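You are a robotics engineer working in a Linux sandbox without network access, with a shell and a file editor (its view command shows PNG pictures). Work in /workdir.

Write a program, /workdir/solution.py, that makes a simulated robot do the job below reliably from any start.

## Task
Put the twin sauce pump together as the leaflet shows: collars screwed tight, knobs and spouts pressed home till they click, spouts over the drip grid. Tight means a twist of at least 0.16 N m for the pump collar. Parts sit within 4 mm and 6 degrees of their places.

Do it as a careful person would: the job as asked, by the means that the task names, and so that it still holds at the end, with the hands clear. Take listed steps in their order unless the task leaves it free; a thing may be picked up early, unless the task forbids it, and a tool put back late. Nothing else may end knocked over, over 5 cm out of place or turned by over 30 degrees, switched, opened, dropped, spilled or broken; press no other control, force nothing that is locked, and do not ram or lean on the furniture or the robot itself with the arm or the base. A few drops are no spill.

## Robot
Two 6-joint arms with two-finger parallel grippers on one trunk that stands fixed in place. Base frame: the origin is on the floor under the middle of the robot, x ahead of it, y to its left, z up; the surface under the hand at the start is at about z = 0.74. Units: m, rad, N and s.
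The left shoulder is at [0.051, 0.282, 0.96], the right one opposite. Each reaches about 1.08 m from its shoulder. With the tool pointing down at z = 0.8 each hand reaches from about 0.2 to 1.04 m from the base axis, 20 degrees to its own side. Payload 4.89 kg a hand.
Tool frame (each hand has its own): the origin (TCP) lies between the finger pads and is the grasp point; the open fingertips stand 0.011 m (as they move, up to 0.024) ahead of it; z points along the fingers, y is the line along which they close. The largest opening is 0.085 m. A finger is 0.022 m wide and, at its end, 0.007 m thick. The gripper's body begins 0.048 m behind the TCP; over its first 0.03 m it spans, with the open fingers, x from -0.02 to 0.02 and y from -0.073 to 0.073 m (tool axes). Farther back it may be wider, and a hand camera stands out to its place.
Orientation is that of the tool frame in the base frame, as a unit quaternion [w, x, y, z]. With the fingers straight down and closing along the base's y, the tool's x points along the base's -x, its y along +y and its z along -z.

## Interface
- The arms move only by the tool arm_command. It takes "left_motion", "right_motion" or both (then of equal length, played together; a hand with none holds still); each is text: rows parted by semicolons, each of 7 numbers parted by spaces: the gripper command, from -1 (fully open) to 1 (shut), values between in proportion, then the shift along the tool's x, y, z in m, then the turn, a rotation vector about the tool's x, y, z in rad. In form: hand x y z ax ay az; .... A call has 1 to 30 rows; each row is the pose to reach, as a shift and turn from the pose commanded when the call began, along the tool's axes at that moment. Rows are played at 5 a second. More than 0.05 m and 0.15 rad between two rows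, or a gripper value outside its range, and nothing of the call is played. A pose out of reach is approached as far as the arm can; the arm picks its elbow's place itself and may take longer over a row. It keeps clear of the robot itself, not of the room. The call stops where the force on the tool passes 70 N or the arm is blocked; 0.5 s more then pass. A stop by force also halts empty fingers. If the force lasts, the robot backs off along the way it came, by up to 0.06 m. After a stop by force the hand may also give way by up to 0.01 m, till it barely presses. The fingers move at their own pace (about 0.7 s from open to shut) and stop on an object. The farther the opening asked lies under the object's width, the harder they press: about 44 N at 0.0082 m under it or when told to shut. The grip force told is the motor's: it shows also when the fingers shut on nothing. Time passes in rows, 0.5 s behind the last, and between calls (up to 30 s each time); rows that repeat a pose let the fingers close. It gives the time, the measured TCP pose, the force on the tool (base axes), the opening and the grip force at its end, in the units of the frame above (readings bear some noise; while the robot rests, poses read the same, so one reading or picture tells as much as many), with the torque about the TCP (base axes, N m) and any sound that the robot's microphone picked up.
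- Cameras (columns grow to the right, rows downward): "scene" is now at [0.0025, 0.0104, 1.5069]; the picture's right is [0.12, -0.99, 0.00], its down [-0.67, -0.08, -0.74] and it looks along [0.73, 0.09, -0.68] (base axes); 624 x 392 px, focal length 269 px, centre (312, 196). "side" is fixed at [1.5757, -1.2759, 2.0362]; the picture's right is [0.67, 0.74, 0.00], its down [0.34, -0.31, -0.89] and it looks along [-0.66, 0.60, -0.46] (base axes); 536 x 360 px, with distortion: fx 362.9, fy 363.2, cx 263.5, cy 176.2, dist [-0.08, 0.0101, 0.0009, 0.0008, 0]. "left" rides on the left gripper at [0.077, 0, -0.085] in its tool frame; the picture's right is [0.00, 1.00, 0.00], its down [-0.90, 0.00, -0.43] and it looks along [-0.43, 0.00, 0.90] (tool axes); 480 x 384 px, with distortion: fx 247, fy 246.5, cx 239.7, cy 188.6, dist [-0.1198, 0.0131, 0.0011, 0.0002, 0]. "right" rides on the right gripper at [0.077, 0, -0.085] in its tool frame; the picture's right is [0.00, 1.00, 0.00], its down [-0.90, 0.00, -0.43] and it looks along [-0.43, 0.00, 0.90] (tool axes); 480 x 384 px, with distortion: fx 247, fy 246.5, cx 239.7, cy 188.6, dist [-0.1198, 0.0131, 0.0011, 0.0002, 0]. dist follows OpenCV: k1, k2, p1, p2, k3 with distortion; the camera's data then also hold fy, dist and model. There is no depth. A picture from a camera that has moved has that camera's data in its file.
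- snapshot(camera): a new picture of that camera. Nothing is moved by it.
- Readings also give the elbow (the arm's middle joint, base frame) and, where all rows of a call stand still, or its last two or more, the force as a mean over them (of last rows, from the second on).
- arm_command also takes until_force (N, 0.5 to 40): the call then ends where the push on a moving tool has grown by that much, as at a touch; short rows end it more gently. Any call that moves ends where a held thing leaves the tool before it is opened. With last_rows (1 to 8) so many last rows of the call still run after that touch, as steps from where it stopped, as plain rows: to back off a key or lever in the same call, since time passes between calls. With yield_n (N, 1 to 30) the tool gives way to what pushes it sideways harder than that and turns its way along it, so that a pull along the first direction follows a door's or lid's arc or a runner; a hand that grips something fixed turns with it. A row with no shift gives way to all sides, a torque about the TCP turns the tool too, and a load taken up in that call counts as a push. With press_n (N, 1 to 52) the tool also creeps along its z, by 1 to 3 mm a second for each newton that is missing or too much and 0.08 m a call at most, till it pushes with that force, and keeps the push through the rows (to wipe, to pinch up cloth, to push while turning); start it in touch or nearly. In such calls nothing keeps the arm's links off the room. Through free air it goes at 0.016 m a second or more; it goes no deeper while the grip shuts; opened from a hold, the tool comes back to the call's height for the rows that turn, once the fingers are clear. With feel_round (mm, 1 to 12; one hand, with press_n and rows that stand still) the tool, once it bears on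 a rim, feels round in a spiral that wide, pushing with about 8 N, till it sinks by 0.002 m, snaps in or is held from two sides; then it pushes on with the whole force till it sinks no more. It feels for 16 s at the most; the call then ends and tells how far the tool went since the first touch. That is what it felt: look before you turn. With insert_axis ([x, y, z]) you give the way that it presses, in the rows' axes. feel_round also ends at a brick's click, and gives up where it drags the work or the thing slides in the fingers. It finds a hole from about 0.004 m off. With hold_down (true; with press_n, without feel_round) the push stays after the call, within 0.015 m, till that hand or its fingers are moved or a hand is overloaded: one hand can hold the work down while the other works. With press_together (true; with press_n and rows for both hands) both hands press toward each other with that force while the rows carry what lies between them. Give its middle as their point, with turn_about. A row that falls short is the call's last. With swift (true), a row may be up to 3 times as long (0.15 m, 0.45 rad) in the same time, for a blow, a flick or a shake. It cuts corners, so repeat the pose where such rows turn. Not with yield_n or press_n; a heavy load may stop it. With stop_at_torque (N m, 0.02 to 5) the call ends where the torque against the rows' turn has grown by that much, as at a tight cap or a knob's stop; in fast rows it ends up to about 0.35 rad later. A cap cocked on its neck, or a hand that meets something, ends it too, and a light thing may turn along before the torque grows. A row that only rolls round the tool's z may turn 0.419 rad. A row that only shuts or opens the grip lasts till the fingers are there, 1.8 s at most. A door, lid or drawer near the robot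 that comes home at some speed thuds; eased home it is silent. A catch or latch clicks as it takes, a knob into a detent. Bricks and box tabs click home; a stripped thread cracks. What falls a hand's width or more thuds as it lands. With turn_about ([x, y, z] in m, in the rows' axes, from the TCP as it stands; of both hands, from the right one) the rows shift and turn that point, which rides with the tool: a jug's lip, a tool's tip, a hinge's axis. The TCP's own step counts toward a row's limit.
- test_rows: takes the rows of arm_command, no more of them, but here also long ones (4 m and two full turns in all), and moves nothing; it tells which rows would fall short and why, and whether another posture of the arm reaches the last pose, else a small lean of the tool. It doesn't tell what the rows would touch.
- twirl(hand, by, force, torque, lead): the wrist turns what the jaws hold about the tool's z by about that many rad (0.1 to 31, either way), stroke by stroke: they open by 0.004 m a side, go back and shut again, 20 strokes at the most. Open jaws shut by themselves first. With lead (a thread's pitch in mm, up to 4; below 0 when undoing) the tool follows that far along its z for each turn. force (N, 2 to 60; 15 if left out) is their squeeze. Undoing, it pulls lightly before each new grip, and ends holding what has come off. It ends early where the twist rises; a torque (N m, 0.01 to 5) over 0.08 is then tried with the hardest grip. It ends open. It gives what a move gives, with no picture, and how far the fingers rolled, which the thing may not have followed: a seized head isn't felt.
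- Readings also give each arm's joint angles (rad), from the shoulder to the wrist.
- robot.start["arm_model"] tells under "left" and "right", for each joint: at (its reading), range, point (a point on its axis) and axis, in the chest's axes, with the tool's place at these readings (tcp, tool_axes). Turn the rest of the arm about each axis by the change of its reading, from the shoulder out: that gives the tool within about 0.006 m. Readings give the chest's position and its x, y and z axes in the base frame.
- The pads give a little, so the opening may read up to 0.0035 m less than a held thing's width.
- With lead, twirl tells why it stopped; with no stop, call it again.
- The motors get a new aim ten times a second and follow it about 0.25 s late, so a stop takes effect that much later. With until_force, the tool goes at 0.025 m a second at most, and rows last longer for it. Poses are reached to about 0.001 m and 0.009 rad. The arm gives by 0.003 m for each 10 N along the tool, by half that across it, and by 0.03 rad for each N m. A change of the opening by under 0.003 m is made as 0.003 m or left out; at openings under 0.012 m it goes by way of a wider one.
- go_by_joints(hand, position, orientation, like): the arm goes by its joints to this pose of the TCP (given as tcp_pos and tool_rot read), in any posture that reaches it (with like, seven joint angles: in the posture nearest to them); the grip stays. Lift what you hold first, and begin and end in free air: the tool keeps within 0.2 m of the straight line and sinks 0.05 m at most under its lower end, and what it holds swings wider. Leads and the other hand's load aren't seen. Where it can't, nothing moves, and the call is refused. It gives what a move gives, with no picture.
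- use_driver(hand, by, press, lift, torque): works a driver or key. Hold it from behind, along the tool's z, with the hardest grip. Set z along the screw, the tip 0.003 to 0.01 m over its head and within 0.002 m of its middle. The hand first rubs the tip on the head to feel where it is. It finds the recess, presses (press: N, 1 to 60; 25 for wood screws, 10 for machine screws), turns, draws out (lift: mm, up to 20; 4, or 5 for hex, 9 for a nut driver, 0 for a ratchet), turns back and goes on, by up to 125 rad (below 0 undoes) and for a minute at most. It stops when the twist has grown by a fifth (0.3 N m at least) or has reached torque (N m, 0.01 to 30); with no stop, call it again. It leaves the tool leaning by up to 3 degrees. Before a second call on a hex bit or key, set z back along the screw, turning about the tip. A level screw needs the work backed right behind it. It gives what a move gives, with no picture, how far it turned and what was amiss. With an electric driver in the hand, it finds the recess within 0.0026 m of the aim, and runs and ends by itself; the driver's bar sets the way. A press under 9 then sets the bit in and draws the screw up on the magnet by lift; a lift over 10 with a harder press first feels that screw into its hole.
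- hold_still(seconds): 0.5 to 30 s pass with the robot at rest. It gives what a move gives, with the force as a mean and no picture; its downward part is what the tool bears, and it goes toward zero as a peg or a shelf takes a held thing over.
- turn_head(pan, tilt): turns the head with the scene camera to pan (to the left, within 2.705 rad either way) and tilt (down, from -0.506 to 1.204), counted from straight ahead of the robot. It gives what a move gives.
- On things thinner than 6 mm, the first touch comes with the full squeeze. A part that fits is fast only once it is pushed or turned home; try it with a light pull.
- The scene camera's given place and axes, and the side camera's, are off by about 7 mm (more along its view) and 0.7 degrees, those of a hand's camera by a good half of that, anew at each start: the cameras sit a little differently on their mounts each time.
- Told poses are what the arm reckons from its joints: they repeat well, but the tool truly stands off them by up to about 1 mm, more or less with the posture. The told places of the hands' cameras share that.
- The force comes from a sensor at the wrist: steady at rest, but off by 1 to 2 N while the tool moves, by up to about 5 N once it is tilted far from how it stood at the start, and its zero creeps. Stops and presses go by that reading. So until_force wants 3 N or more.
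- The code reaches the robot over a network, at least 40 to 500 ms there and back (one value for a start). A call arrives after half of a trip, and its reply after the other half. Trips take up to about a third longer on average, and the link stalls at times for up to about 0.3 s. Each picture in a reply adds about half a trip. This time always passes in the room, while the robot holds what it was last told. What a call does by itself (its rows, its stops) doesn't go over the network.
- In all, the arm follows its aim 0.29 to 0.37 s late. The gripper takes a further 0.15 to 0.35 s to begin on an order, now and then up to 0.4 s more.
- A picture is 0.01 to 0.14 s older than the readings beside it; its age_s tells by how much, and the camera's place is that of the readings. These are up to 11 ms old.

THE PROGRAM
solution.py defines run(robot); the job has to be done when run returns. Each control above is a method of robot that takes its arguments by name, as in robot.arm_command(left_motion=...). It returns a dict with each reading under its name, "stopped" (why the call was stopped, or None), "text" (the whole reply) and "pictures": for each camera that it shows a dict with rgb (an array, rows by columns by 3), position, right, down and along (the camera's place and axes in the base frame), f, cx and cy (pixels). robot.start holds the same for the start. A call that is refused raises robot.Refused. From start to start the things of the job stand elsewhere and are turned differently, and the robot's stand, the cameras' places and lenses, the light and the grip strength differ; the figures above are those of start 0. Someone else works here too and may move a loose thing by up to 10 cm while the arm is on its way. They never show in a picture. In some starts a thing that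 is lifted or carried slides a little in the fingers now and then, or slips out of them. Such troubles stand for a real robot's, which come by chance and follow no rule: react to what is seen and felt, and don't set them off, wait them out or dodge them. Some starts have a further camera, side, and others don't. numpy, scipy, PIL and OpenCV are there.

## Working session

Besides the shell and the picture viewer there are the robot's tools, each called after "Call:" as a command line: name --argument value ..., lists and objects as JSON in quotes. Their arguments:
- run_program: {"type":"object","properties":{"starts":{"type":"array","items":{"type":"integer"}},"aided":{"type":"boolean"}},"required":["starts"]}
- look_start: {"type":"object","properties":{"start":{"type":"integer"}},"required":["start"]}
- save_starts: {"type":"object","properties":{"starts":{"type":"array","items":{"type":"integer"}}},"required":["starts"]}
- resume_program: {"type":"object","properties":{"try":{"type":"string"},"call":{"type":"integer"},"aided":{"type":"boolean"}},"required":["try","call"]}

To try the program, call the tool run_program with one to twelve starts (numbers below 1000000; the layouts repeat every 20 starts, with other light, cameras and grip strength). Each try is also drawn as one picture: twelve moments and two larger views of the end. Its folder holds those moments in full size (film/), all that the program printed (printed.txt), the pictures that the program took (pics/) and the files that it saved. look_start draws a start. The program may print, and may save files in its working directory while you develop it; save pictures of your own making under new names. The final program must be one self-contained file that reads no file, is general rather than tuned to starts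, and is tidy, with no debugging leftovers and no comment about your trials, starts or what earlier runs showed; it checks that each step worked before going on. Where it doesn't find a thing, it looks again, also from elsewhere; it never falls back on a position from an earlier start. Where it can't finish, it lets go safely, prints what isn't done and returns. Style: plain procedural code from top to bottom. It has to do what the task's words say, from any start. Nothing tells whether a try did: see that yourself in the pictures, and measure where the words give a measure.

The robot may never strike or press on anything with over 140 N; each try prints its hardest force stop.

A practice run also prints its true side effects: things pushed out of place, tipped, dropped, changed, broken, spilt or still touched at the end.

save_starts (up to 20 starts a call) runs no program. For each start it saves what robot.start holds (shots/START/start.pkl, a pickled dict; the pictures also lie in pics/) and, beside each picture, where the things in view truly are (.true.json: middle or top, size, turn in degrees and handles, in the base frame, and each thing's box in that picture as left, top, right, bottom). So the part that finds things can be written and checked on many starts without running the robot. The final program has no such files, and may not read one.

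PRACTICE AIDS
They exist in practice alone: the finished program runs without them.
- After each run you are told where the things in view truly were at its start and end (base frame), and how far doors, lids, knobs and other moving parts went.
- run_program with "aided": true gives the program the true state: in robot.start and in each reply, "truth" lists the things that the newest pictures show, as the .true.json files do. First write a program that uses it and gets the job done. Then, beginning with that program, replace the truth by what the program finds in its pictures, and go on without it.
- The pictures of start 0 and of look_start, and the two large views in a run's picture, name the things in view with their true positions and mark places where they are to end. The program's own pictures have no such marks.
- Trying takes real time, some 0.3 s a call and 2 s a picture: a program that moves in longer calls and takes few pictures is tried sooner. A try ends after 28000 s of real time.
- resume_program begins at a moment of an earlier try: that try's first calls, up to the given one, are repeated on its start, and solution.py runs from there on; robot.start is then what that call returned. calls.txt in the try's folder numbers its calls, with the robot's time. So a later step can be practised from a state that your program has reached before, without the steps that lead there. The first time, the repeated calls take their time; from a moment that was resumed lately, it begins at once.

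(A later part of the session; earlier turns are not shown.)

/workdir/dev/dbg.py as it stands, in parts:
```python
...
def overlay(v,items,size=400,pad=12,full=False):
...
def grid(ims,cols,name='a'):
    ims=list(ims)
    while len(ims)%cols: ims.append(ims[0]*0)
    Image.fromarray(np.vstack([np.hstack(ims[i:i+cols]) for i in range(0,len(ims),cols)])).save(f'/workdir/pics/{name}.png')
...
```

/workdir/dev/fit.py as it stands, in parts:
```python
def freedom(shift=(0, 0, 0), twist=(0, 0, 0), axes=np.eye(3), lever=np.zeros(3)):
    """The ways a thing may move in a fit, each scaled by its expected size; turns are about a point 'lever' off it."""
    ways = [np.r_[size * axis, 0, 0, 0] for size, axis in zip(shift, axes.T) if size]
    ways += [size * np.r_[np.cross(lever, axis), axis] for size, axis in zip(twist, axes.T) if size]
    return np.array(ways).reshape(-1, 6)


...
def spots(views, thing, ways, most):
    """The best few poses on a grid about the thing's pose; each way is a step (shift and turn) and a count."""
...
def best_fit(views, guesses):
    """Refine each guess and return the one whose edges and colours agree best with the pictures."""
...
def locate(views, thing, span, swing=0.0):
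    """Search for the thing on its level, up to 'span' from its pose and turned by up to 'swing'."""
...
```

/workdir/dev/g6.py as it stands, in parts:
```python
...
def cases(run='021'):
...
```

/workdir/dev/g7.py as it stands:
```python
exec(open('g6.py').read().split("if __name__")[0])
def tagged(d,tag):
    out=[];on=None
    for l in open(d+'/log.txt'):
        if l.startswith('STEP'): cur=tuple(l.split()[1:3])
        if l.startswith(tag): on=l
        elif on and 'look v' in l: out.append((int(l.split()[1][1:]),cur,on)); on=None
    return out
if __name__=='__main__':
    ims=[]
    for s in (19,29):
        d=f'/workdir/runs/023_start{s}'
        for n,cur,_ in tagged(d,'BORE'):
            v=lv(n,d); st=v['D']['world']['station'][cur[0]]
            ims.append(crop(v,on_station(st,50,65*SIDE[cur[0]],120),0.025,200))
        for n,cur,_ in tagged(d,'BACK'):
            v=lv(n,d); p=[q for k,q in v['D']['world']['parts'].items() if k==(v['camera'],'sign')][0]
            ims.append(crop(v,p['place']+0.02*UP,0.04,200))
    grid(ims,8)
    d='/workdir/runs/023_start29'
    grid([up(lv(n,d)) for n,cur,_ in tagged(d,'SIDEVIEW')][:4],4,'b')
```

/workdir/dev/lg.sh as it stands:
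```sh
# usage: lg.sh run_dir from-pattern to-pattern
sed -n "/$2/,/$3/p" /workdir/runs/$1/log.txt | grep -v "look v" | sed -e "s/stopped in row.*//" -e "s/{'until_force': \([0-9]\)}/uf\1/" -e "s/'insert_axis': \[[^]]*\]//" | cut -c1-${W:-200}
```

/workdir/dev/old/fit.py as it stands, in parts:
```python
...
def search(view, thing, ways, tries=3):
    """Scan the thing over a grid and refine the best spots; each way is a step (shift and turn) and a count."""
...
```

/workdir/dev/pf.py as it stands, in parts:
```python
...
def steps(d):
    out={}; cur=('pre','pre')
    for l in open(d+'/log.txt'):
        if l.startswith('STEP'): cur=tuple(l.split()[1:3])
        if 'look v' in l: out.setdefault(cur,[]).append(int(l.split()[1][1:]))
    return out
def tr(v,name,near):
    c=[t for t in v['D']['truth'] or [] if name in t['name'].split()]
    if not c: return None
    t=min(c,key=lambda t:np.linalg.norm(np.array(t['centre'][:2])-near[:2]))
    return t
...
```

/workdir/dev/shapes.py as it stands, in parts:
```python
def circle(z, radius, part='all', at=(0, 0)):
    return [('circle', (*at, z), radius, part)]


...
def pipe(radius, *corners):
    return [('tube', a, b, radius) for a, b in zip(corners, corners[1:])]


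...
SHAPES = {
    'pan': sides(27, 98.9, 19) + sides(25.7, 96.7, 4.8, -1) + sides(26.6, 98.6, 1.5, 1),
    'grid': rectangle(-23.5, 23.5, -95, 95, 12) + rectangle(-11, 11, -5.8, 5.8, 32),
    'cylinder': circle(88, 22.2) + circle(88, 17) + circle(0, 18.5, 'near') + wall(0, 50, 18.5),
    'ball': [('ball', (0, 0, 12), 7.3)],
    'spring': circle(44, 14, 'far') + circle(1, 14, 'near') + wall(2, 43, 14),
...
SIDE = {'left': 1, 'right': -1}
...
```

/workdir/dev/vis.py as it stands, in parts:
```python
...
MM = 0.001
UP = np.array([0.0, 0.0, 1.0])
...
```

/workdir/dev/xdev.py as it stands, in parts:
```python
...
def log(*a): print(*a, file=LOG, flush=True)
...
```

View /workdir/start0/pics/000_scene.png

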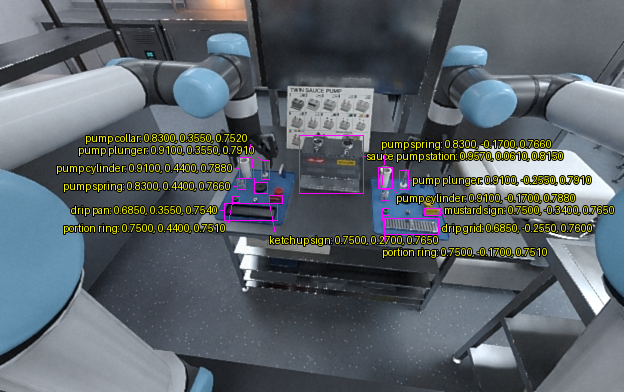

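```bash
cd /workdir/dev; cat > g8.py <<'EOF'
exec(open('g7.py').read().split("if __name__")[0])
ims=[]
for s in (19,29,31):
    d=f'/workdir/runs/023_start{s}'
    for n,cur,l in tagged(d,'SIDEVIEW'):
        v=lv(n,d); ims.append(up(v)); print(s,n,cur,l.strip())
grid(ims[:8],4,'b')
EOF
python g8.py; W=170 sh lg.sh 023_start29 "STEP left spout" "END"
```

```text
STEP left spout call 612 t 1340.9
     613 left {} [917.1 278.4 907.9] F [0.1, -1.0, 0.1] o 0.0851 g 0.0  ['stops so far: 2']
     614 left {} [913.6 272.4 874.6] F [0.1, -1.1, 0.3] o 0.0851 g 0.0  ['stops so far: 2']
    locate spout 0.008 [919.3 271.  743.9] [0. 0. 1.] s 0.32 m 0.32 n 90 | true [0.889, 0.27, 0.785] yaw -90.0 tilt 1 z [0.743, 0.827]
     616 left {} [913.7 271.5 874. ] F [0.7, -1.1, 0.5] o 0.03 g 0.0  ['stops so far: 2']
     617 left {} [913.7 270.4 874. ] F [0.5, -0.6, 0.2] o 0.03 g 0.1  ['stops so far: 2']
     618 left uf5 [913.5 271.2 824.8] F [0.5, -1.0, 0.4] o 0.03 g 0.0  ['stops so far: 2']
     619 left {} [913.6 271.  824.9] F [0.6, -1.9, 0.6] o 0.012 g 50.8  ['stops so far: 2']
     620 left {} [912.6 271.4 880.1] F [0.6, -0.7, -0.2] o 0.012 g 51.1  ['stops so far: 2']
  take (array([-4.4, -0.2, 81.1]), array(0.012), array(51.1), array([-0., -0.,  1.]))
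     621 left {} [910.1 271.2 996.5] F [0.8, -0.8, -0.4] o 0.012 g 50.5  ['stops so far: 2']
     622 left {} [724.9 267.8 993.2] F [0.7, -1.0, -0.3] o 0.012 g 51.2  ['stops so far: 2']
     623 left {} [727.1 115.  997.1] F [0.9, -0.4, -0.1] o 0.012 g 50.8  ['stops so far: 2']
     625 right {} [ 676.7 -304.7  999.5] F [0.3, 0.5, -1.3] o 0.0851 g 0.0  ['stops so far: 2']
     626 right {} [696.7  -3.9 998.4] F [-1.0, -0.8, -1.5] o 0.0851 g 0.1  ['stops so far: 2']
     627 right {} [697.7  -5.1 991.9] F [-1.1, -0.5, -1.4] o 0.0851 g 0.0  ['stops so far: 2']
SIDEVIEW left [734.2 115.  916. ]
     629 right {} [697.5  -5.1 999.4] F [-1.1, -0.8, -2.1] o 0.0851 g 0.1  ['stops so far: 2']
     630 right {} [ 687.1    1.3 1000. ] F [-1.3, -1.4, -1.7] o 0.0851 g 0.1  ['stops so far: 2']
     631 right {} [6.873e+02 6.000e-01 9.860e+02] F [-1.7, -0.6, -1.3] o 0.0851 g 0.1  ['stops so far: 2']
SIDEVIEW left [734.2 115.2 916. ]
     633 right {} [6.875e+02 7.000e-01 9.899e+02] F [-1.5, -0.8, -2.3] o 0.0851 g 0.1  ['stops so far: 2']
     634 right {} [ 676.2 -305.2  995.7] F [0.4, 1.0, -1.0] o 0.0851 g 0.1  ['stops so far: 2']
  grip [ 0.2  0.3 11.1] [-0. -0. -0.] s 0.27 n 68 reck [734.2 115.2 916. ] | true [0.704, 0.114, 0.956] yaw -87.0 tilt 2 z [0.914, 0.998]
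    locate station 0.004 [737.8  50.9 739.6] [ 0.   0.  -0.2] s 0.57 m 0.57 n 346 | true [0.737, 0.051, 0.815] yaw -90.0 tilt 0 z [0.74, 0.891]
     635 left {} [724.3 115.5 996.4] F [0.8, -1.0, 0.2] o 0.012 g 50.4  ['stops so far: 2']
     636 left uf5 [724.4 116.5 981. ] F [0.4, -0.4, 0.0] o 0.012 g 50.7  ['stops so far: 2']
     637 left {} [723.3 115.8 980.6] F [0.6, -0.5, 0.2] o 0.012 g 50.5  ['stops so far: 2']
     638 left {} [723.4 116.  980.6] F [0.6, -0.5, 0.4] o 0.012 g 50.8  ['stops so far: 2']
     639 left {} [722.5 115.6 981.3] F [0.9, -0.7, 0.3] o 0.012 g 50.5  ['stops so far: 2']
     640 left {} [722.6 115.7 981.3] F [0.8, -0.7, 0.1] o 0.012 g 50.6  ['stops so far: 2']
     641 left {} [723.4 115.9 981.3] F [0.5, -0.5, -0.1] o 0.012 g 50.7  ['stops so far: 2']
     642 left uf5 [723.4 115.8 970.8] F [0.4, -0.7, 0.1] o 0.012 g 50.3 
      foot [ -7.6  64.9 150.3]
     643 left {'press_n': 8, 'feel_round': 4} [723.7 115.2 956.1] F [4.0, 1.0, 6.5] o 0.012 g 51.0  ['the left tool went since the first touch: [0.0002, -0.0007, -0.0012]
      foot [ -6.2  64.9 135.7]
     644 left {'press_n': 14, } [723.8 115.2 955.9] F [2.6, 0.0, 14.4] o 0.012 g 51.4  ['stops so far: 2']
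     645 left {'press_n': 20, } [722.6 115.5 954.6] F [-2.4, 3.3, 20.9] o 0.012 g 50.5  ['heard: snap', 'stops so far: 2']
     646 left {'press_n': 2, } [722.6 115.6 954.6] F [1.1, 1.9, 1.7] o 0.012 g 50.4  ['stops so far: 2']
     647 left {} [721.2 115.1 953.4] F [0.8, -0.9, 0.4] o 0.0207 g 0.0  ['stops so far: 2']
     648 left {} [722.1 115.2 993.4] F [0.6, -1.1, 0.1] o 0.0207 g 0.0  ['stops so far: 2']
     649 left {} [729.9 115.8 989.9] F [0.2, -0.5, 0.1] o 0.0851 g 0.0  ['stops so far: 2']
  seat [0.2 0.4 0. ] [-0.   0.4  0.4] s 0.31 n 89 | true [0.699, 0.114, 0.916] yaw -88.0 tilt 0 z [0.875, 0.957]
     651 left {} [680.9 406.8 993.6] F [0.2, -0.9, 0.3] o 0.0851 g 0.0  ['stops so far: 2']
STEP right spout call 652 t 1429.3
     653 right {} [ 912.6 -340.9  903.1] F [-0.2, 0.5, -1.0] o 0.0851 g 0.0  ['stops so far: 2']
     654 right {} [ 914.6 -340.3  874.8] F [0.4, 0.7, -0.1] o 0.0851 g 0.1  ['stops so far: 2']
    locate spout 0.008 [ 919.2 -340.8  743.9] [ 0.   0.  -0.8] s 0.40 m 0.40 n 90 | true [0.699, 0.114, 0.916] yaw -88.0 tilt 0 z [0.875, 0.957]
     656 right {} [ 913.3 -340.1  874.7] F [0.5, 0.0, -0.9] o 0.0305 g 0.1  ['stops so far: 2']
     657 right {} [ 913.3 -341.3  874.6] F [0.5, 0.4, -0.5] o 0.0305 g 0.0  ['stops so far: 2']
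     658 right uf5 [ 913.1 -341.2  825.9] F [0.3, 0.4, -0.2] o 0.0305 g 0.0  ['stops so far: 2']
     659 right {} [ 913.1 -341.1  825.9] F [0.7, 0.9, -0.2] o 0.012 g 50.3  ['stops so far: 2']
     660 right {} [ 913.  -340.7  880.4] F [0.4, 0.3, -1.7] o 0.012 g 50.8  ['stops so far: 2']
  take (array([-6.2,  0.3, 82. ]), array(0.012), array(50.8), array([ 0. , -0. , -0.8]))
     661 right {} [ 913.1 -339.3  998.1] F [0.6, 0.2, -1.5] o 0.012 g 50.8  ['stops so far: 2']
     662 right {} [ 723.6 -341.4  999.2] F [0.8, 0.6, -1.4] o 0.012 g 50.9  ['stops so far: 2']
     663 right {} [722.8 -13.8 996.8] F [0.4, -0.1, -1.2] o 0.012 g 50.4  ['stops so far: 2']
     665 left {} [ 681.   406.6 1000. ] F [0.4, -1.4, 0.4] o 0.0851 g 0.0  ['stops so far: 2']
     666 left {} [ 692.9  105.4 1000.7] F [0.9, -1.1, 1.9] o 0.0851 g 0.1  ['stops so far: 2']
     667 left {} [697.7 105.6 989.3] F [0.7, -1.3, 1.7] o 0.0851 g 0.0  ['stops so far: 2']
SIDEVIEW right [729.2 -14.7 914.9]
     669 left {} [697.8 105.7 999.9] F [0.7, -1.1, 0.9] o 0.0851 g 0.0  ['stops so far: 2']
     670 left {} [ 687.6  101.7 1000.6] F [0.7, -1.2, 2.2] o 0.0851 g 0.1  ['stops so far: 2']
     671 left {} [687.7 100.8 984.5] F [1.0, -1.1, 3.1] o 0.0851 g 0.0  ['stops so far: 2']
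SIDEVIEW right [729.2 -14.8 915. ]
     673 left {} [687.9 101.  990. ] F [1.0, -0.4, 1.7] o 0.0851 g 0.0  ['stops so far: 2']
     674 left {} [681.6 405.7 992.9] F [0.3, -1.6, 0.4] o 0.0851 g 0.1  ['stops so far: 2']
  grip [ 0.4  0.1 10.8] [-0.  0.  0.] s 0.18 n 66 reck [729.3 -14.6 914.9] | true [0.699, 0.114, 0.916] yaw -88.0 tilt 0 z [0.875, 0.957]
    locate station 0.004 [737.2  50.7 741. ] [0.  0.  0.1] s 0.52 m 0.52 n 340 | true [0.737, 0.051, 0.815] yaw -90.0 tilt 0 z [0.74, 0.891]
     675 right {} [723.1 -14.1 998.9] F [0.4, 0.6, -1.6] o 0.012 g 51.0  ['stops so far: 2']
     676 right uf5 [722.7 -14.2 983.2] F [0.3, 0.4, -0.8] o 0.012 g 51.1  ['stops so far: 2']
     677 right {} [723.6 -14.1 983.3] F [0.1, 0.7, -0.8] o 0.012 g 50.7  ['stops so far: 2']
     678 right {} [723.6 -14.  983.3] F [0.0, 0.5, -0.7] o 0.012 g 50.3  ['stops so far: 2']
     679 right {} [722.5 -13.  984.2] F [0.1, 0.2, -1.0] o 0.012 g 50.2  ['stops so far: 2']
     680 right {} [723.3 -14.2 983.1] F [0.0, 0.7, -1.0] o 0.012 g 50.4  ['stops so far: 2']
     681 right {} [723.3 -13.4 984.2] F [0.5, 0.0, -0.9] o 0.012 g 50.3  ['stops so far: 2']
     682 right uf5 [723.4 -14.  970.1] F [0.3, 0.3, -1.7] o 0.012 g 50.9 
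      foot [ -7.9 -65.3 147.1]
     683 right {'press_n': 8, 'feel_round': 4} [723.6 -13.2 956.6] F [-1.3, 2.7, 6.2] o 0.012 g 51.1  ['the right tool went since the first touch: [0.0003, 0.0007, -0.001
      foot [ -7.6 -63.8 133.6]
     684 right {'press_n': 14} [722.7 -13.2 955.2] F [-4.8, -0.1, 12.1] o 0.012 g 50.8  ['heard: snap', 'stops so far: 2']
     685 right {'press_n': 2} [722.8 -13.2 955.1] F [-4.2, 0.7, 3.2] o 0.012 g 50.9  ['stops so far: 2']
     686 right {} [722.7 -13.3 955.1] F [0.5, 0.3, -0.6] o 0.0207 g 0.0  ['stops so far: 2']
     687 right {} [724.  -13.5 993.3] F [0.5, 0.3, -1.3] o 0.0207 g 0.1  ['stops so far: 2']
     688 right {} [729.5 -14.4 992.3] F [-0.4, 0.3, -0.5] o 0.0851 g 0.1  ['stops so far: 2']
  seat [ 0.2 -1.2  0.1] [-0.2  0.4 -0.8] s 0.30 n 90 | true [0.699, 0.114, 0.916] yaw -88.0 tilt 0 z [0.875, 0.957]
     690 right {} [ 679.6 -305.8  995.6] F [0.8, 1.2, -0.8] o 0.0851 g 0.1  ['stops so far: 2']
STEP push back call 690 t 1516.4
     691 right {} [599.9  49.6 987.8] F [-0.4, 0.0, -0.7] o 0.0851 g 0.1  ['stops so far: 2']
     692 right {} [603.1  49.9 798.8] F [-0.3, 0.1, 0.0] o 0.0851 g 0.0  ['stops so far: 2']
     693 right uf5 [604.9  49.8 758.2] F [-0.5, 0.1, -0.3] o 0.0851 g 0.1  ['stops so far: 2']
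     694 right {} [618.4  51.3 758.7] F [-3.0, 1.0, -0.6] o 0.0851 g 0.0  ['stops so far: 2']
     695 right {} [780.8  53.3 758.5] F [-18.0, 1.7, 2.1] o 0.0857 g 2.2  ['stops so far: 2']
     696 right {} [746.7  52.4 777.6] F [-0.1, 0.1, -0.9] o 0.0851 g 0.0  ['stops so far: 2']
     697 right {} [ 747.1   53.2 1000.2] F [-0.6, 0.4, -1.4] o 0.0851 g 0.0  ['stops so far: 2']
     698 right {} [ 686.1   49.8 1010.3] F [0.0, 0.4, -0.7] o 0.0851 g 0.1  ['stops so far: 2']
    locate station 0.15 [899.1  54.9 739.9] [0.  0.  1.1] s 0.36 m 0.36 n 686 | true [0.899, 0.055, 0.815] yaw -89.0 tilt 0 z [0.74, 0.891]
     700 right {} [ 789.5   14.3 1000.2] F [-1.0, 0.2, -1.0] o 0.0851 g 0.1  ['stops so far: 2']
    locate station 0.008 [899.7  54.8 739.7] [0.  0.  0.8] s 0.39 m 0.39 n 683 | true [0.899, 0.055, 0.815] yaw -89.0 tilt 0 z [0.74, 0.891]
     702 right {} [ 680.7 -306.   996.6] F [0.5, 0.7, -1.1] o 0.0851 g 0.0  ['stops so far: 2']
END 702 1548.4Traceback (most recent call last):
  File "/workdir/dev/g8.py", line 1, in <module>
    exec(open('g7.py').read().split("if __name__")[0])
    ~~~~^^^^^^^^^^^^^^^^^^^^^^^^^^^^^^^^^^^^^^^^^^^^^^
  File "<string>", line 1
    exec(open('g6.py').read().split("
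                                    ^
SyntaxError: unterminated string literal (detected at line 1)
```

View /workdir/pics/b.png

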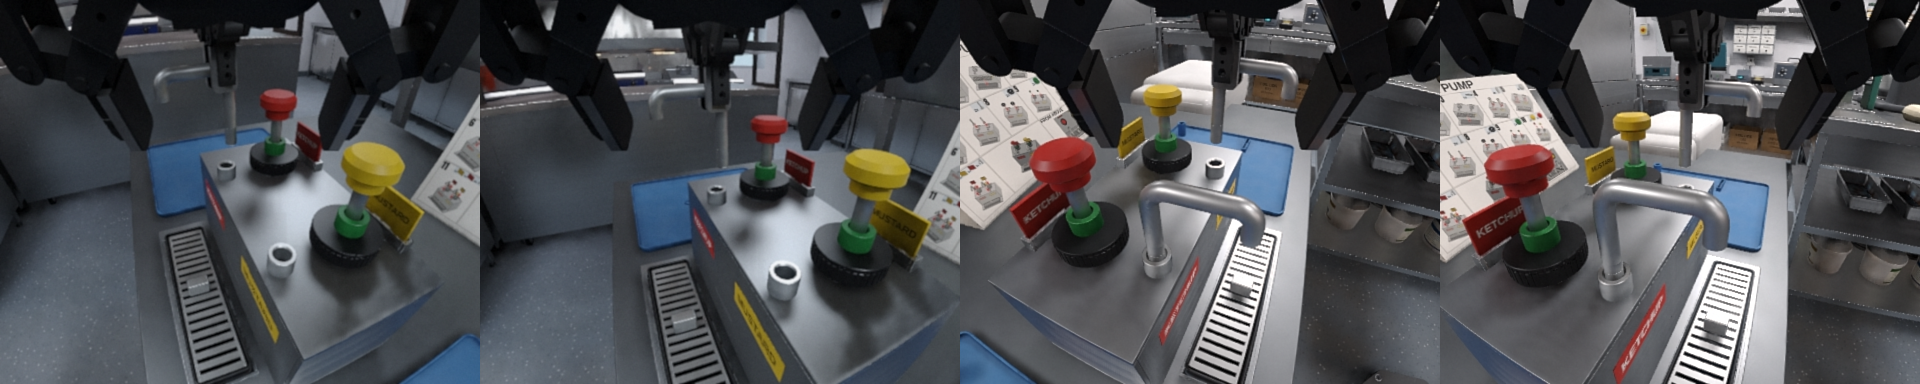

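```bash
cd /workdir/dev; python - <<'EOF'
a=open('g6.py').read().split("if __name__")[0]; b=open('g7.py').read().split("\nif __name__")[0].split('\n',1)[1]
open('lib.py','w').write(a+b+'\n')
EOF
cat > g8.py <<'EOF'
exec(open('lib.py').read())
ims=[]
SP=pipe(5.7,(0,0,3),(0,0,65),(-4,0,72.5),(-11,0,76),(-49,0,76),(-56,0,72.5),(-60,0,65),(-60,0,55))+circle(55,5.7,'near',(-60,0))+circle(0,5.5,'near')
for s in (19,29,31):
    d=f'/workdir/runs/023_start{s}'
    for n,cur,l in tagged(d,'SIDEVIEW'):
        v=lv(n,d); hand=cur[0]; o=v['camera']; W=v['D']['world']
        p=np.array(re.search(r'\[(.*)\]',l).group(1).split(),float)*MM
        st=locate([v],dict(W['station'][o],paint=[]),0.004,0.02)
        g=dict(shape=SP,paint=[],place=p-0.005*UP,axes=st['axes'],free=freedom((0.003,0.0002,0.003),(0,0.05,0),lever=-0.06*UP))
        piv=np.r_[np.cross([0,1,0],-0.06*UP),0,1,0]
        t=best_fit([v],spots([v],g,[(0.001*np.eye(6)[0],8),(0.0015*np.eye(6)[2],10),(0.025*piv,8)],4))
        T=tr(v,'spout',p)
        print(s,cur[0],'st',np.round((st['place']-W['station'][o]['place'])/MM,1),round(st['score'],2),'sp',np.round((t['place']-p)/MM,1),np.round(np.degrees(Rot.from_matrix(t['axes']).as_rotvec()),1),round(t['score'],2),t['count'],'rel',np.round((t['place']-st['place'])@st['axes']/MM,1), T and (T['centre'],T['tilt'],T['foot_top_z']), np.round(t['place']+t['axes']@[-.03,0,.041],4))
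        ims.append(overlay(v,[t],300))
grid(ims,6,'b')
EOF
python g8.py; grep -h -A12 SIDEVIEW ../runs/023_start{19,29,31}/log.txt | grep -c x; for s in 19 29 31; do sed -n '/STEP left spout/,/END/p' ../runs/023_start$s/log.txt | grep -E "foot|STEP|take"; done
```

```text
19 left st [ 0.1  0.4 -0.4] 0.44 sp [ 2. -0.  1.] [ 0.1 -2.2 -3.1] 0.34 125 rel [ -5.8  64.9 178.2] ([0.707, 0.114, 0.958], 1, [0.916, 1.0]) [0.7075 0.1138 0.9577]
19 left st [ 0.1  0.5 -0.1] 0.46 sp [ 2.1 -0.   1.6] [ 0.1 -2.1 -3.1] 0.36 134 rel [ -5.6  64.7 178.4] ([0.707, 0.114, 0.958], 1, [0.916, 1.0]) [0.7078 0.1138 0.9583]
19 right st [-0.8  1.9  0.1] 0.4 sp [ 5. -0.  2.] [ 0.2 -6.  -3.3] 0.47 120 rel [  2.8 -66.6 175.8] ([0.707, 0.114, 0.916], 0, [0.875, 0.957]) [ 0.7049 -0.016   0.9544]
19 right st [-1.2  1.7 -0.1] 0.37 sp [ 5.1 -0.   2.3] [ 0.2 -6.  -3.3] 0.51 132 rel [  3.1 -66.3 176.4] ([0.707, 0.114, 0.916], 0, [0.875, 0.957]) [ 0.7049 -0.016   0.9548]
29 left st [ 0.7 -0.8 -0.8] 0.43 sp [2.3 0.  0.4] [-0.  -2.6  0. ] 0.26 132 rel [ -1.5  65.1 176.1] ([0.704, 0.114, 0.956], 2, [0.914, 0.998]) [0.7046 0.115  0.956 ]
29 left st [ 0.6 -0.8 -0.4] 0.44 sp [2.1 0.  5.1] [ 0.  -1.5 -0. ] 0.29 134 rel [ -1.6  65.2 180.4] ([0.704, 0.114, 0.956], 2, [0.914, 0.998]) [0.7053 0.1152 0.9613]
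29 right st [ 1.1  1.4 -0.4] 0.44 sp [ 2.7 -0.  -1.8] [ 0.  -0.2 -0.1] 0.49 132 rel [ -6.9 -67.  173.9] ([0.699, 0.114, 0.916], 0, [0.875, 0.957]) [ 0.7017 -0.0146  0.954 ]
29 right st [ 0.7  1.3 -0.1] 0.43 sp [ 3.2 -0.  -1.2] [ 0.  -0.9 -0.1] 0.5 134 rel [ -5.8 -67.  174.3] ([0.699, 0.114, 0.916], 0, [0.875, 0.957]) [ 0.7018 -0.0148  0.9543]
31 left st [-0.4  1.5  0.6] 0.49 sp [ 0.6 -0.   2.2] [-0.  -1.8  0.3] 0.27 124 rel [ -7.   62.7 176.7] ([0.701, 0.114, 0.956], 1, [0.915, 0.998]) [0.7005 0.1143 0.9579]
31 left st [-0.6  1.3  1.1] 0.46 sp [0.7 0.  1.6] [-0.  -2.   0.3] 0.32 134 rel [ -6.5  62.9 175.6] ([0.701, 0.114, 0.956], 1, [0.915, 0.998]) [0.7006 0.1142 0.9571]
31 right st [-3.4 -1.7  2. ] 0.44 sp [1.9 0.  2.7] [-0.  -5.3  0.4] 0.42 132 rel [  4.3 -63.4 177.2] ([0.7, 0.116, 0.916], 0, [0.875, 0.957]) [ 0.7075 -0.0147  0.957 ]
31 right st [-2.6 -2.9  0.3] 0.37 sp [ 2.3 -0.   4. ] [-0.  -6.   0.5] 0.46 134 rel [  3.9 -62.1 180.1] ([0.7, 0.116, 0.916], 0, [0.875, 0.957]) [ 0.7075 -0.0148  0.9579]
0
STEP left spout call 614 t 1257.0
  take (array([-5.2,  0.2, 81.4]), array(0.0121), array(47.3), array([0. , 0. , 1.1]))
      foot [ -8.9  65.1 135.3]
STEP right spout call 654 t 1324.3
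  take (array([-4. ,  0.1, 81.3]), array(0.0121), array(48.6), array([ 0. , -0. , -0.2]))
      foot [ -7.8 -64.8 149. ]
      foot [-12.  -64.1 134.1]
STEP push back call 692 t 1399.4
STEP left spout call 612 t 1340.9
  take (array([-4.4, -0.2, 81.1]), array(0.012), array(51.1), array([-0., -0.,  1.]))
      foot [ -7.6  64.9 150.3]
      foot [ -6.2  64.9 135.7]
STEP right spout call 652 t 1429.3
  take (array([-6.2,  0.3, 82. ]), array(0.012), array(50.8), array([ 0. , -0. , -0.8]))
      foot [ -7.9 -65.3 147.1]
      foot [ -7.6 -63.8 133.6]
STEP push back call 690 t 1516.4
STEP left spout call 599 t 1320.0
  take (array([-7. , -0.2, 81.9]), array(0.012), array(37.8), array([ 0. , -0. ,  0.2]))
      foot [ -9.   64.6 136.5]
STEP right spout call 638 t 1390.3
  take (array([-5.2, -0. , 81.8]), array(0.012), array(37.8), array([-0. , -0. , -0.7]))
      foot [ -7.3 -64.8 148.8]
      foot [-11.7 -63.2 134. ]
STEP push back call 675 t 1468.9
```

View /workdir/pics/b.png

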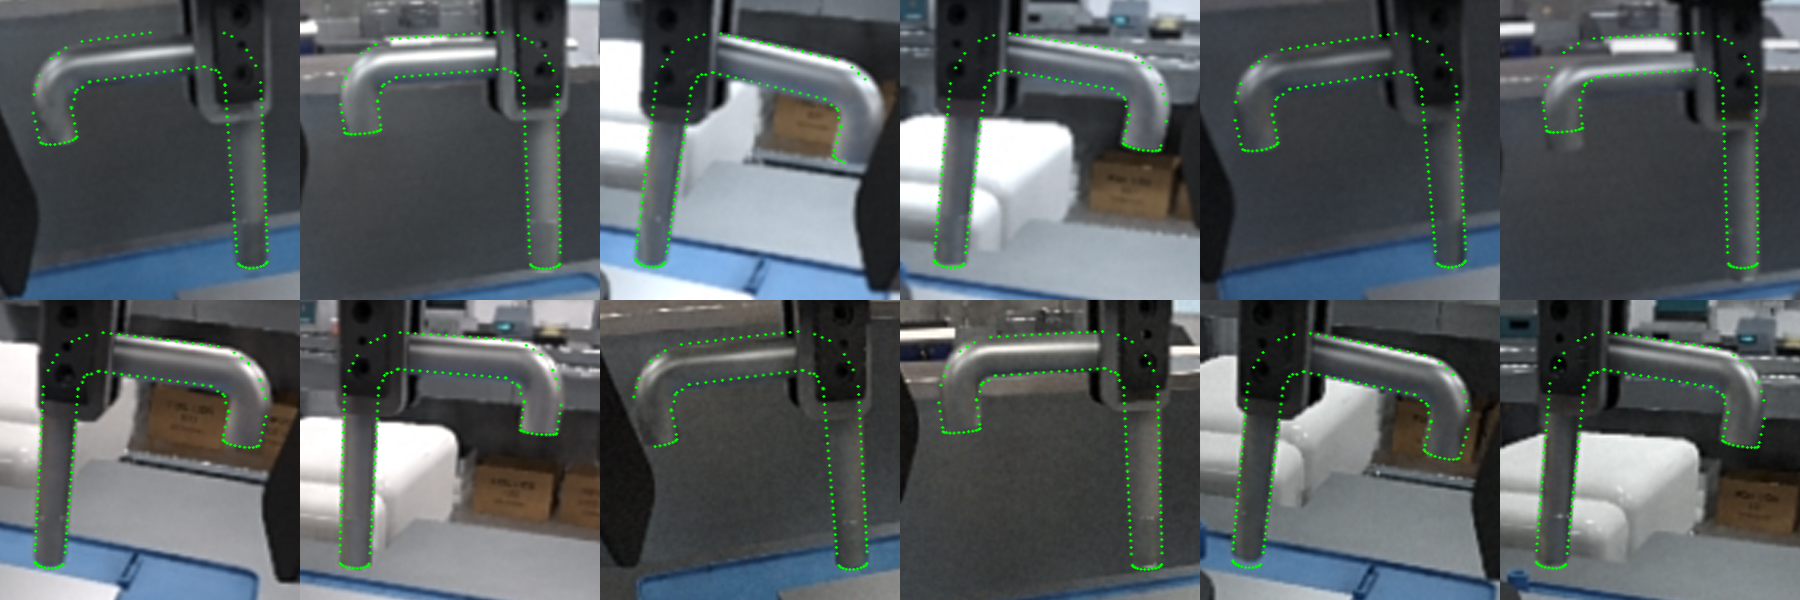

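```bash
cd /workdir/dev; cat > g9.py <<'EOF'
exec(open('lib.py').read())
C=cases()
for nm in SHAPES:
    print(nm,end=': ')
    for c in C:
        if c['name']==nm:
            print(f"[{c['hand'][0]} from {np.round(c['at']/MM).astype(int).tolist()} ->", 'LOST' if c['c'] is None else f"{np.round(c['c']/MM).astype(int).tolist()} t{c['tilt']}",end='] ')
    print()
EOF
python g9.py | tr -d ','; python g6.py
```

```text
pan: [l from [680 452 832] -> [685 355 754] t0] [l from [661 348 819] -> [669 341 754] t0] [l from [663 144 822] -> [674 46 764] t0] [l from [656 462 819] -> [675 366 754] t0] 
grid: [r from [659 -117 839] -> [657 -214 765] t5] [r from [685 -265 841] -> [690 -264 760] t0] [r from [674 -50 841] -> [682 -146 775] t9] [r from [666 48 840] -> [672 37 774] t2] [r from [666 -19 841] -> [675 -130 769] t6] 
cylinder: [l from [909 440 1006] -> [846 408 764] t88] [r from [787 -19 1006] -> [783 -4 921] t26] [l from [910 439 1007] -> [854 473 767] t83] [r from [886 -183 1007] -> [898 -103 766] t96] [l from [783 275 1007] -> [781 347 788] t0] [r from [795 -16 1011] -> [794 -14 848] t0] [l from [794 448 1008] -> [773 836 20] t87] [r from [882 -170 980] -> [903 -171 788] t0] [l from [789 118 1009] -> [709 241 770] t86] [r from [910 -170 896] -> [910 -172 788] t0] 
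ball: [l from [808 351 945] -> [844 332 769] t148] [r from [787 -20 948] -> [692 -109 749] t45] [l from [753 354 917] -> [750 355 753] t17] [r from [793 -30 948] -> [795 -93 749] t85] [l from [790 115 950] -> LOST] [r from [796 -16 948] -> [775 -326 753] t104] [l from [742 354 947] -> [791 451 753] t35] [r from [788 -124 948] -> [786 -226 753] t49] [l from [789 118 948] -> [788 151 884] t177] [r from [752 -258 948] -> [751 -259 753] t2] 
spring: [r from [787 -20 969] -> [811 -36 894] t75] [r from [793 -19 971] -> [794 -18 776] t0] [l from [785 212 967] -> [782 298 766] t0] [r from [798 -80 967] -> [810 -104 765] t46] [l from [791 112 971] -> [790 111 776] t0] [r from [826 -174 969] -> [859 -162 758] t90] [l from [790 118 972] -> [790 118 776] t0] [r from [793 -173 969] -> [822 -173 766] t0] 
plunger: [l from [795 110 1015] -> [763 147 765] t96] [r from [774 -247 1012] -> [815 -317 755] t96] [l from [790 110 1016] -> [790 110 801] t0] [r from [796 -269 1013] -> [686 -292 763] t90] [l from [910 355 895] -> [910 355 791] t0] [r from [908 -256 896] -> [907 -256 791] t0] [l from [903 363 896] -> [903 363 791] t0] [r from [786 -255 1014] -> [713 -216 755] t96] [l from [911 357 984] -> [910 357 791] t0] [r from [794 -258 1014] -> [762 -301 755] t96] 
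collar: [r from [829 -256 925] -> LOST] [r from [794 -174 996] -> LOST] [r from [798 -78 998] -> LOST] [l from [792 266 997] -> [793 355 752] t0] [r from [829 -259 986] -> LOST] [r from [832 -258 927] -> [827 413 752] t0] 
ring: [l from [814 437 998] -> [794 436 751] t180] [r from [785 -30 998] -> [850 -299 751] t0] [l from [791 111 1002] -> [790 110 777] t0] [r from [792 -19 1000] -> [798 -54 887] t90] [l from [786 181 999] -> LOST] [r from [796 -15 1000] -> LOST] [l from [790 111 1000] -> [792 106 806] t0] [l from [787 218 1000] -> [763 241 756] t90] [r from [750 -173 826] -> [750 -174 751] t0] 
knob: [l from [795 121 1002] -> [800 319 762] t147] [l from [791 110 1002] -> LOST] [r from [811 -352 1003] -> LOST] [l from [789 114 1006] -> LOST] [r from [808 -347 1003] -> LOST] [l from [806 273 1003] -> LOST] [r from [810 -346 933] -> LOST] [l from [805 276 828] -> [804 276 756] t0] [r from [790 -11 1004] -> LOST] 
sign: [l from [849 264 955] -> [783 268 765] t1] [r from [749 -340 946] -> [752 -341 765] t7] [l from [751 270 947] -> [750 270 765] t0] [r from [838 -18 960] -> [838 -19 905] t72] [l from [830 273 956] -> LOST] [r from [843 -13 958] -> LOST] [l from [836 112 960] -> [836 111 896] t0] [r from [834 -19 956] -> [799 -130 753] t105] [l from [834 119 960] -> [1028 149 742] t90] [r from [836 -10 957] -> [836 -21 904] t23] 
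spout: [l from [731 114 995] -> LOST] [r from [722 -16 996] -> LOST] [l from [903 268 997] -> LOST] [r from [730 -155 998] -> LOST] [l from [903 268 986] -> LOST] [l from [911 278 998] -> LOST] [r from [733 -340 998] -> LOST] [l from [785 270 997] -> LOST] [r from [726 -12 997] -> LOST] 
20
```

View /workdir/pics/a.png

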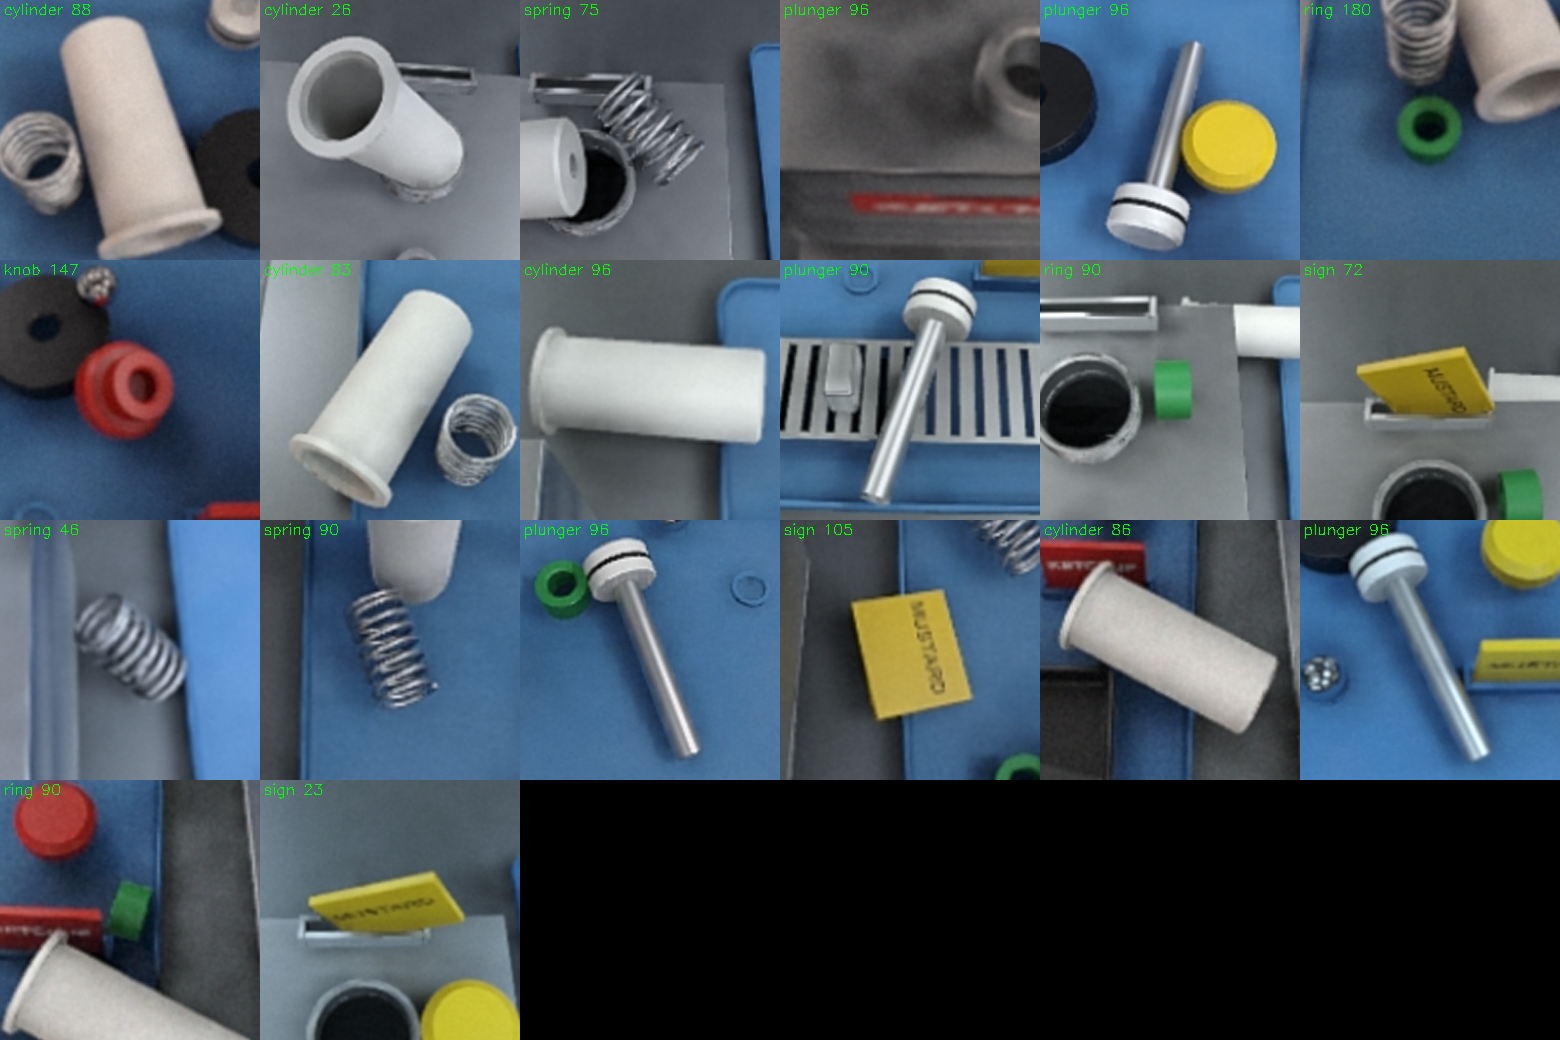

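```bash
cd /workdir/dev; cat > g10.py <<'EOF'
exec(open('lib.py').read())
ims=[]
for s in (19,31):
    d=f'/workdir/runs/023_start{s}'; S=steps(d); keys=[k for k in S if k[0] in SIDE]
    V=[lv(S[k][0],d) for k in keys]
    for i in (4,7,9,18):
        a,b=V[i],V[i+1]
        la,lb=(np.log(cv2.GaussianBlur(v['rgb'].astype(np.float32),(0,0),1)+15) for v in (a,b))
        df=la-lb; df-=np.median(df,axis=(0,1)); m=np.linalg.norm(df,axis=2)
        im=np.clip(m*600,0,255).astype(np.uint8)[90:270,170:490]
        im=cv2.cvtColor(im,cv2.COLOR_GRAY2RGB); cv2.putText(im,' '.join(keys[i]),(2,12),0,0.4,(0,255,0))
        if i==18: ims.append(cv2.resize(b['rgb'][90:270,170:490],None,fx=1.25,fy=1.25,interpolation=cv2.INTER_CUBIC))
        ims.append(cv2.resize(im,None,fx=1.25,fy=1.25))
grid(ims,5)
EOF
python g10.py
```

```text
(no output)
```

View /workdir/pics/a.png

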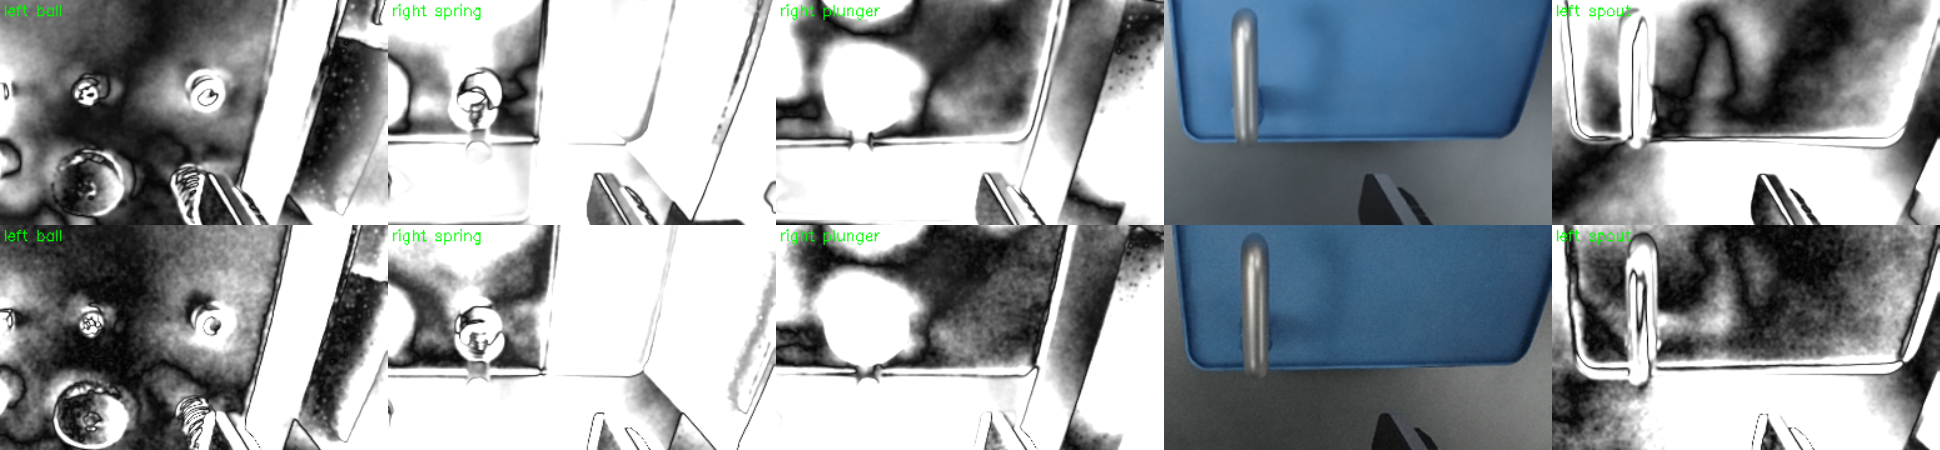

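```bash
cd /workdir/dev; sed -i 's/lv(S\[k\]\[0\],d)/lv(S[k][0]-1,d)/' g10.py; python g10.py
```

```text
(no output)
```

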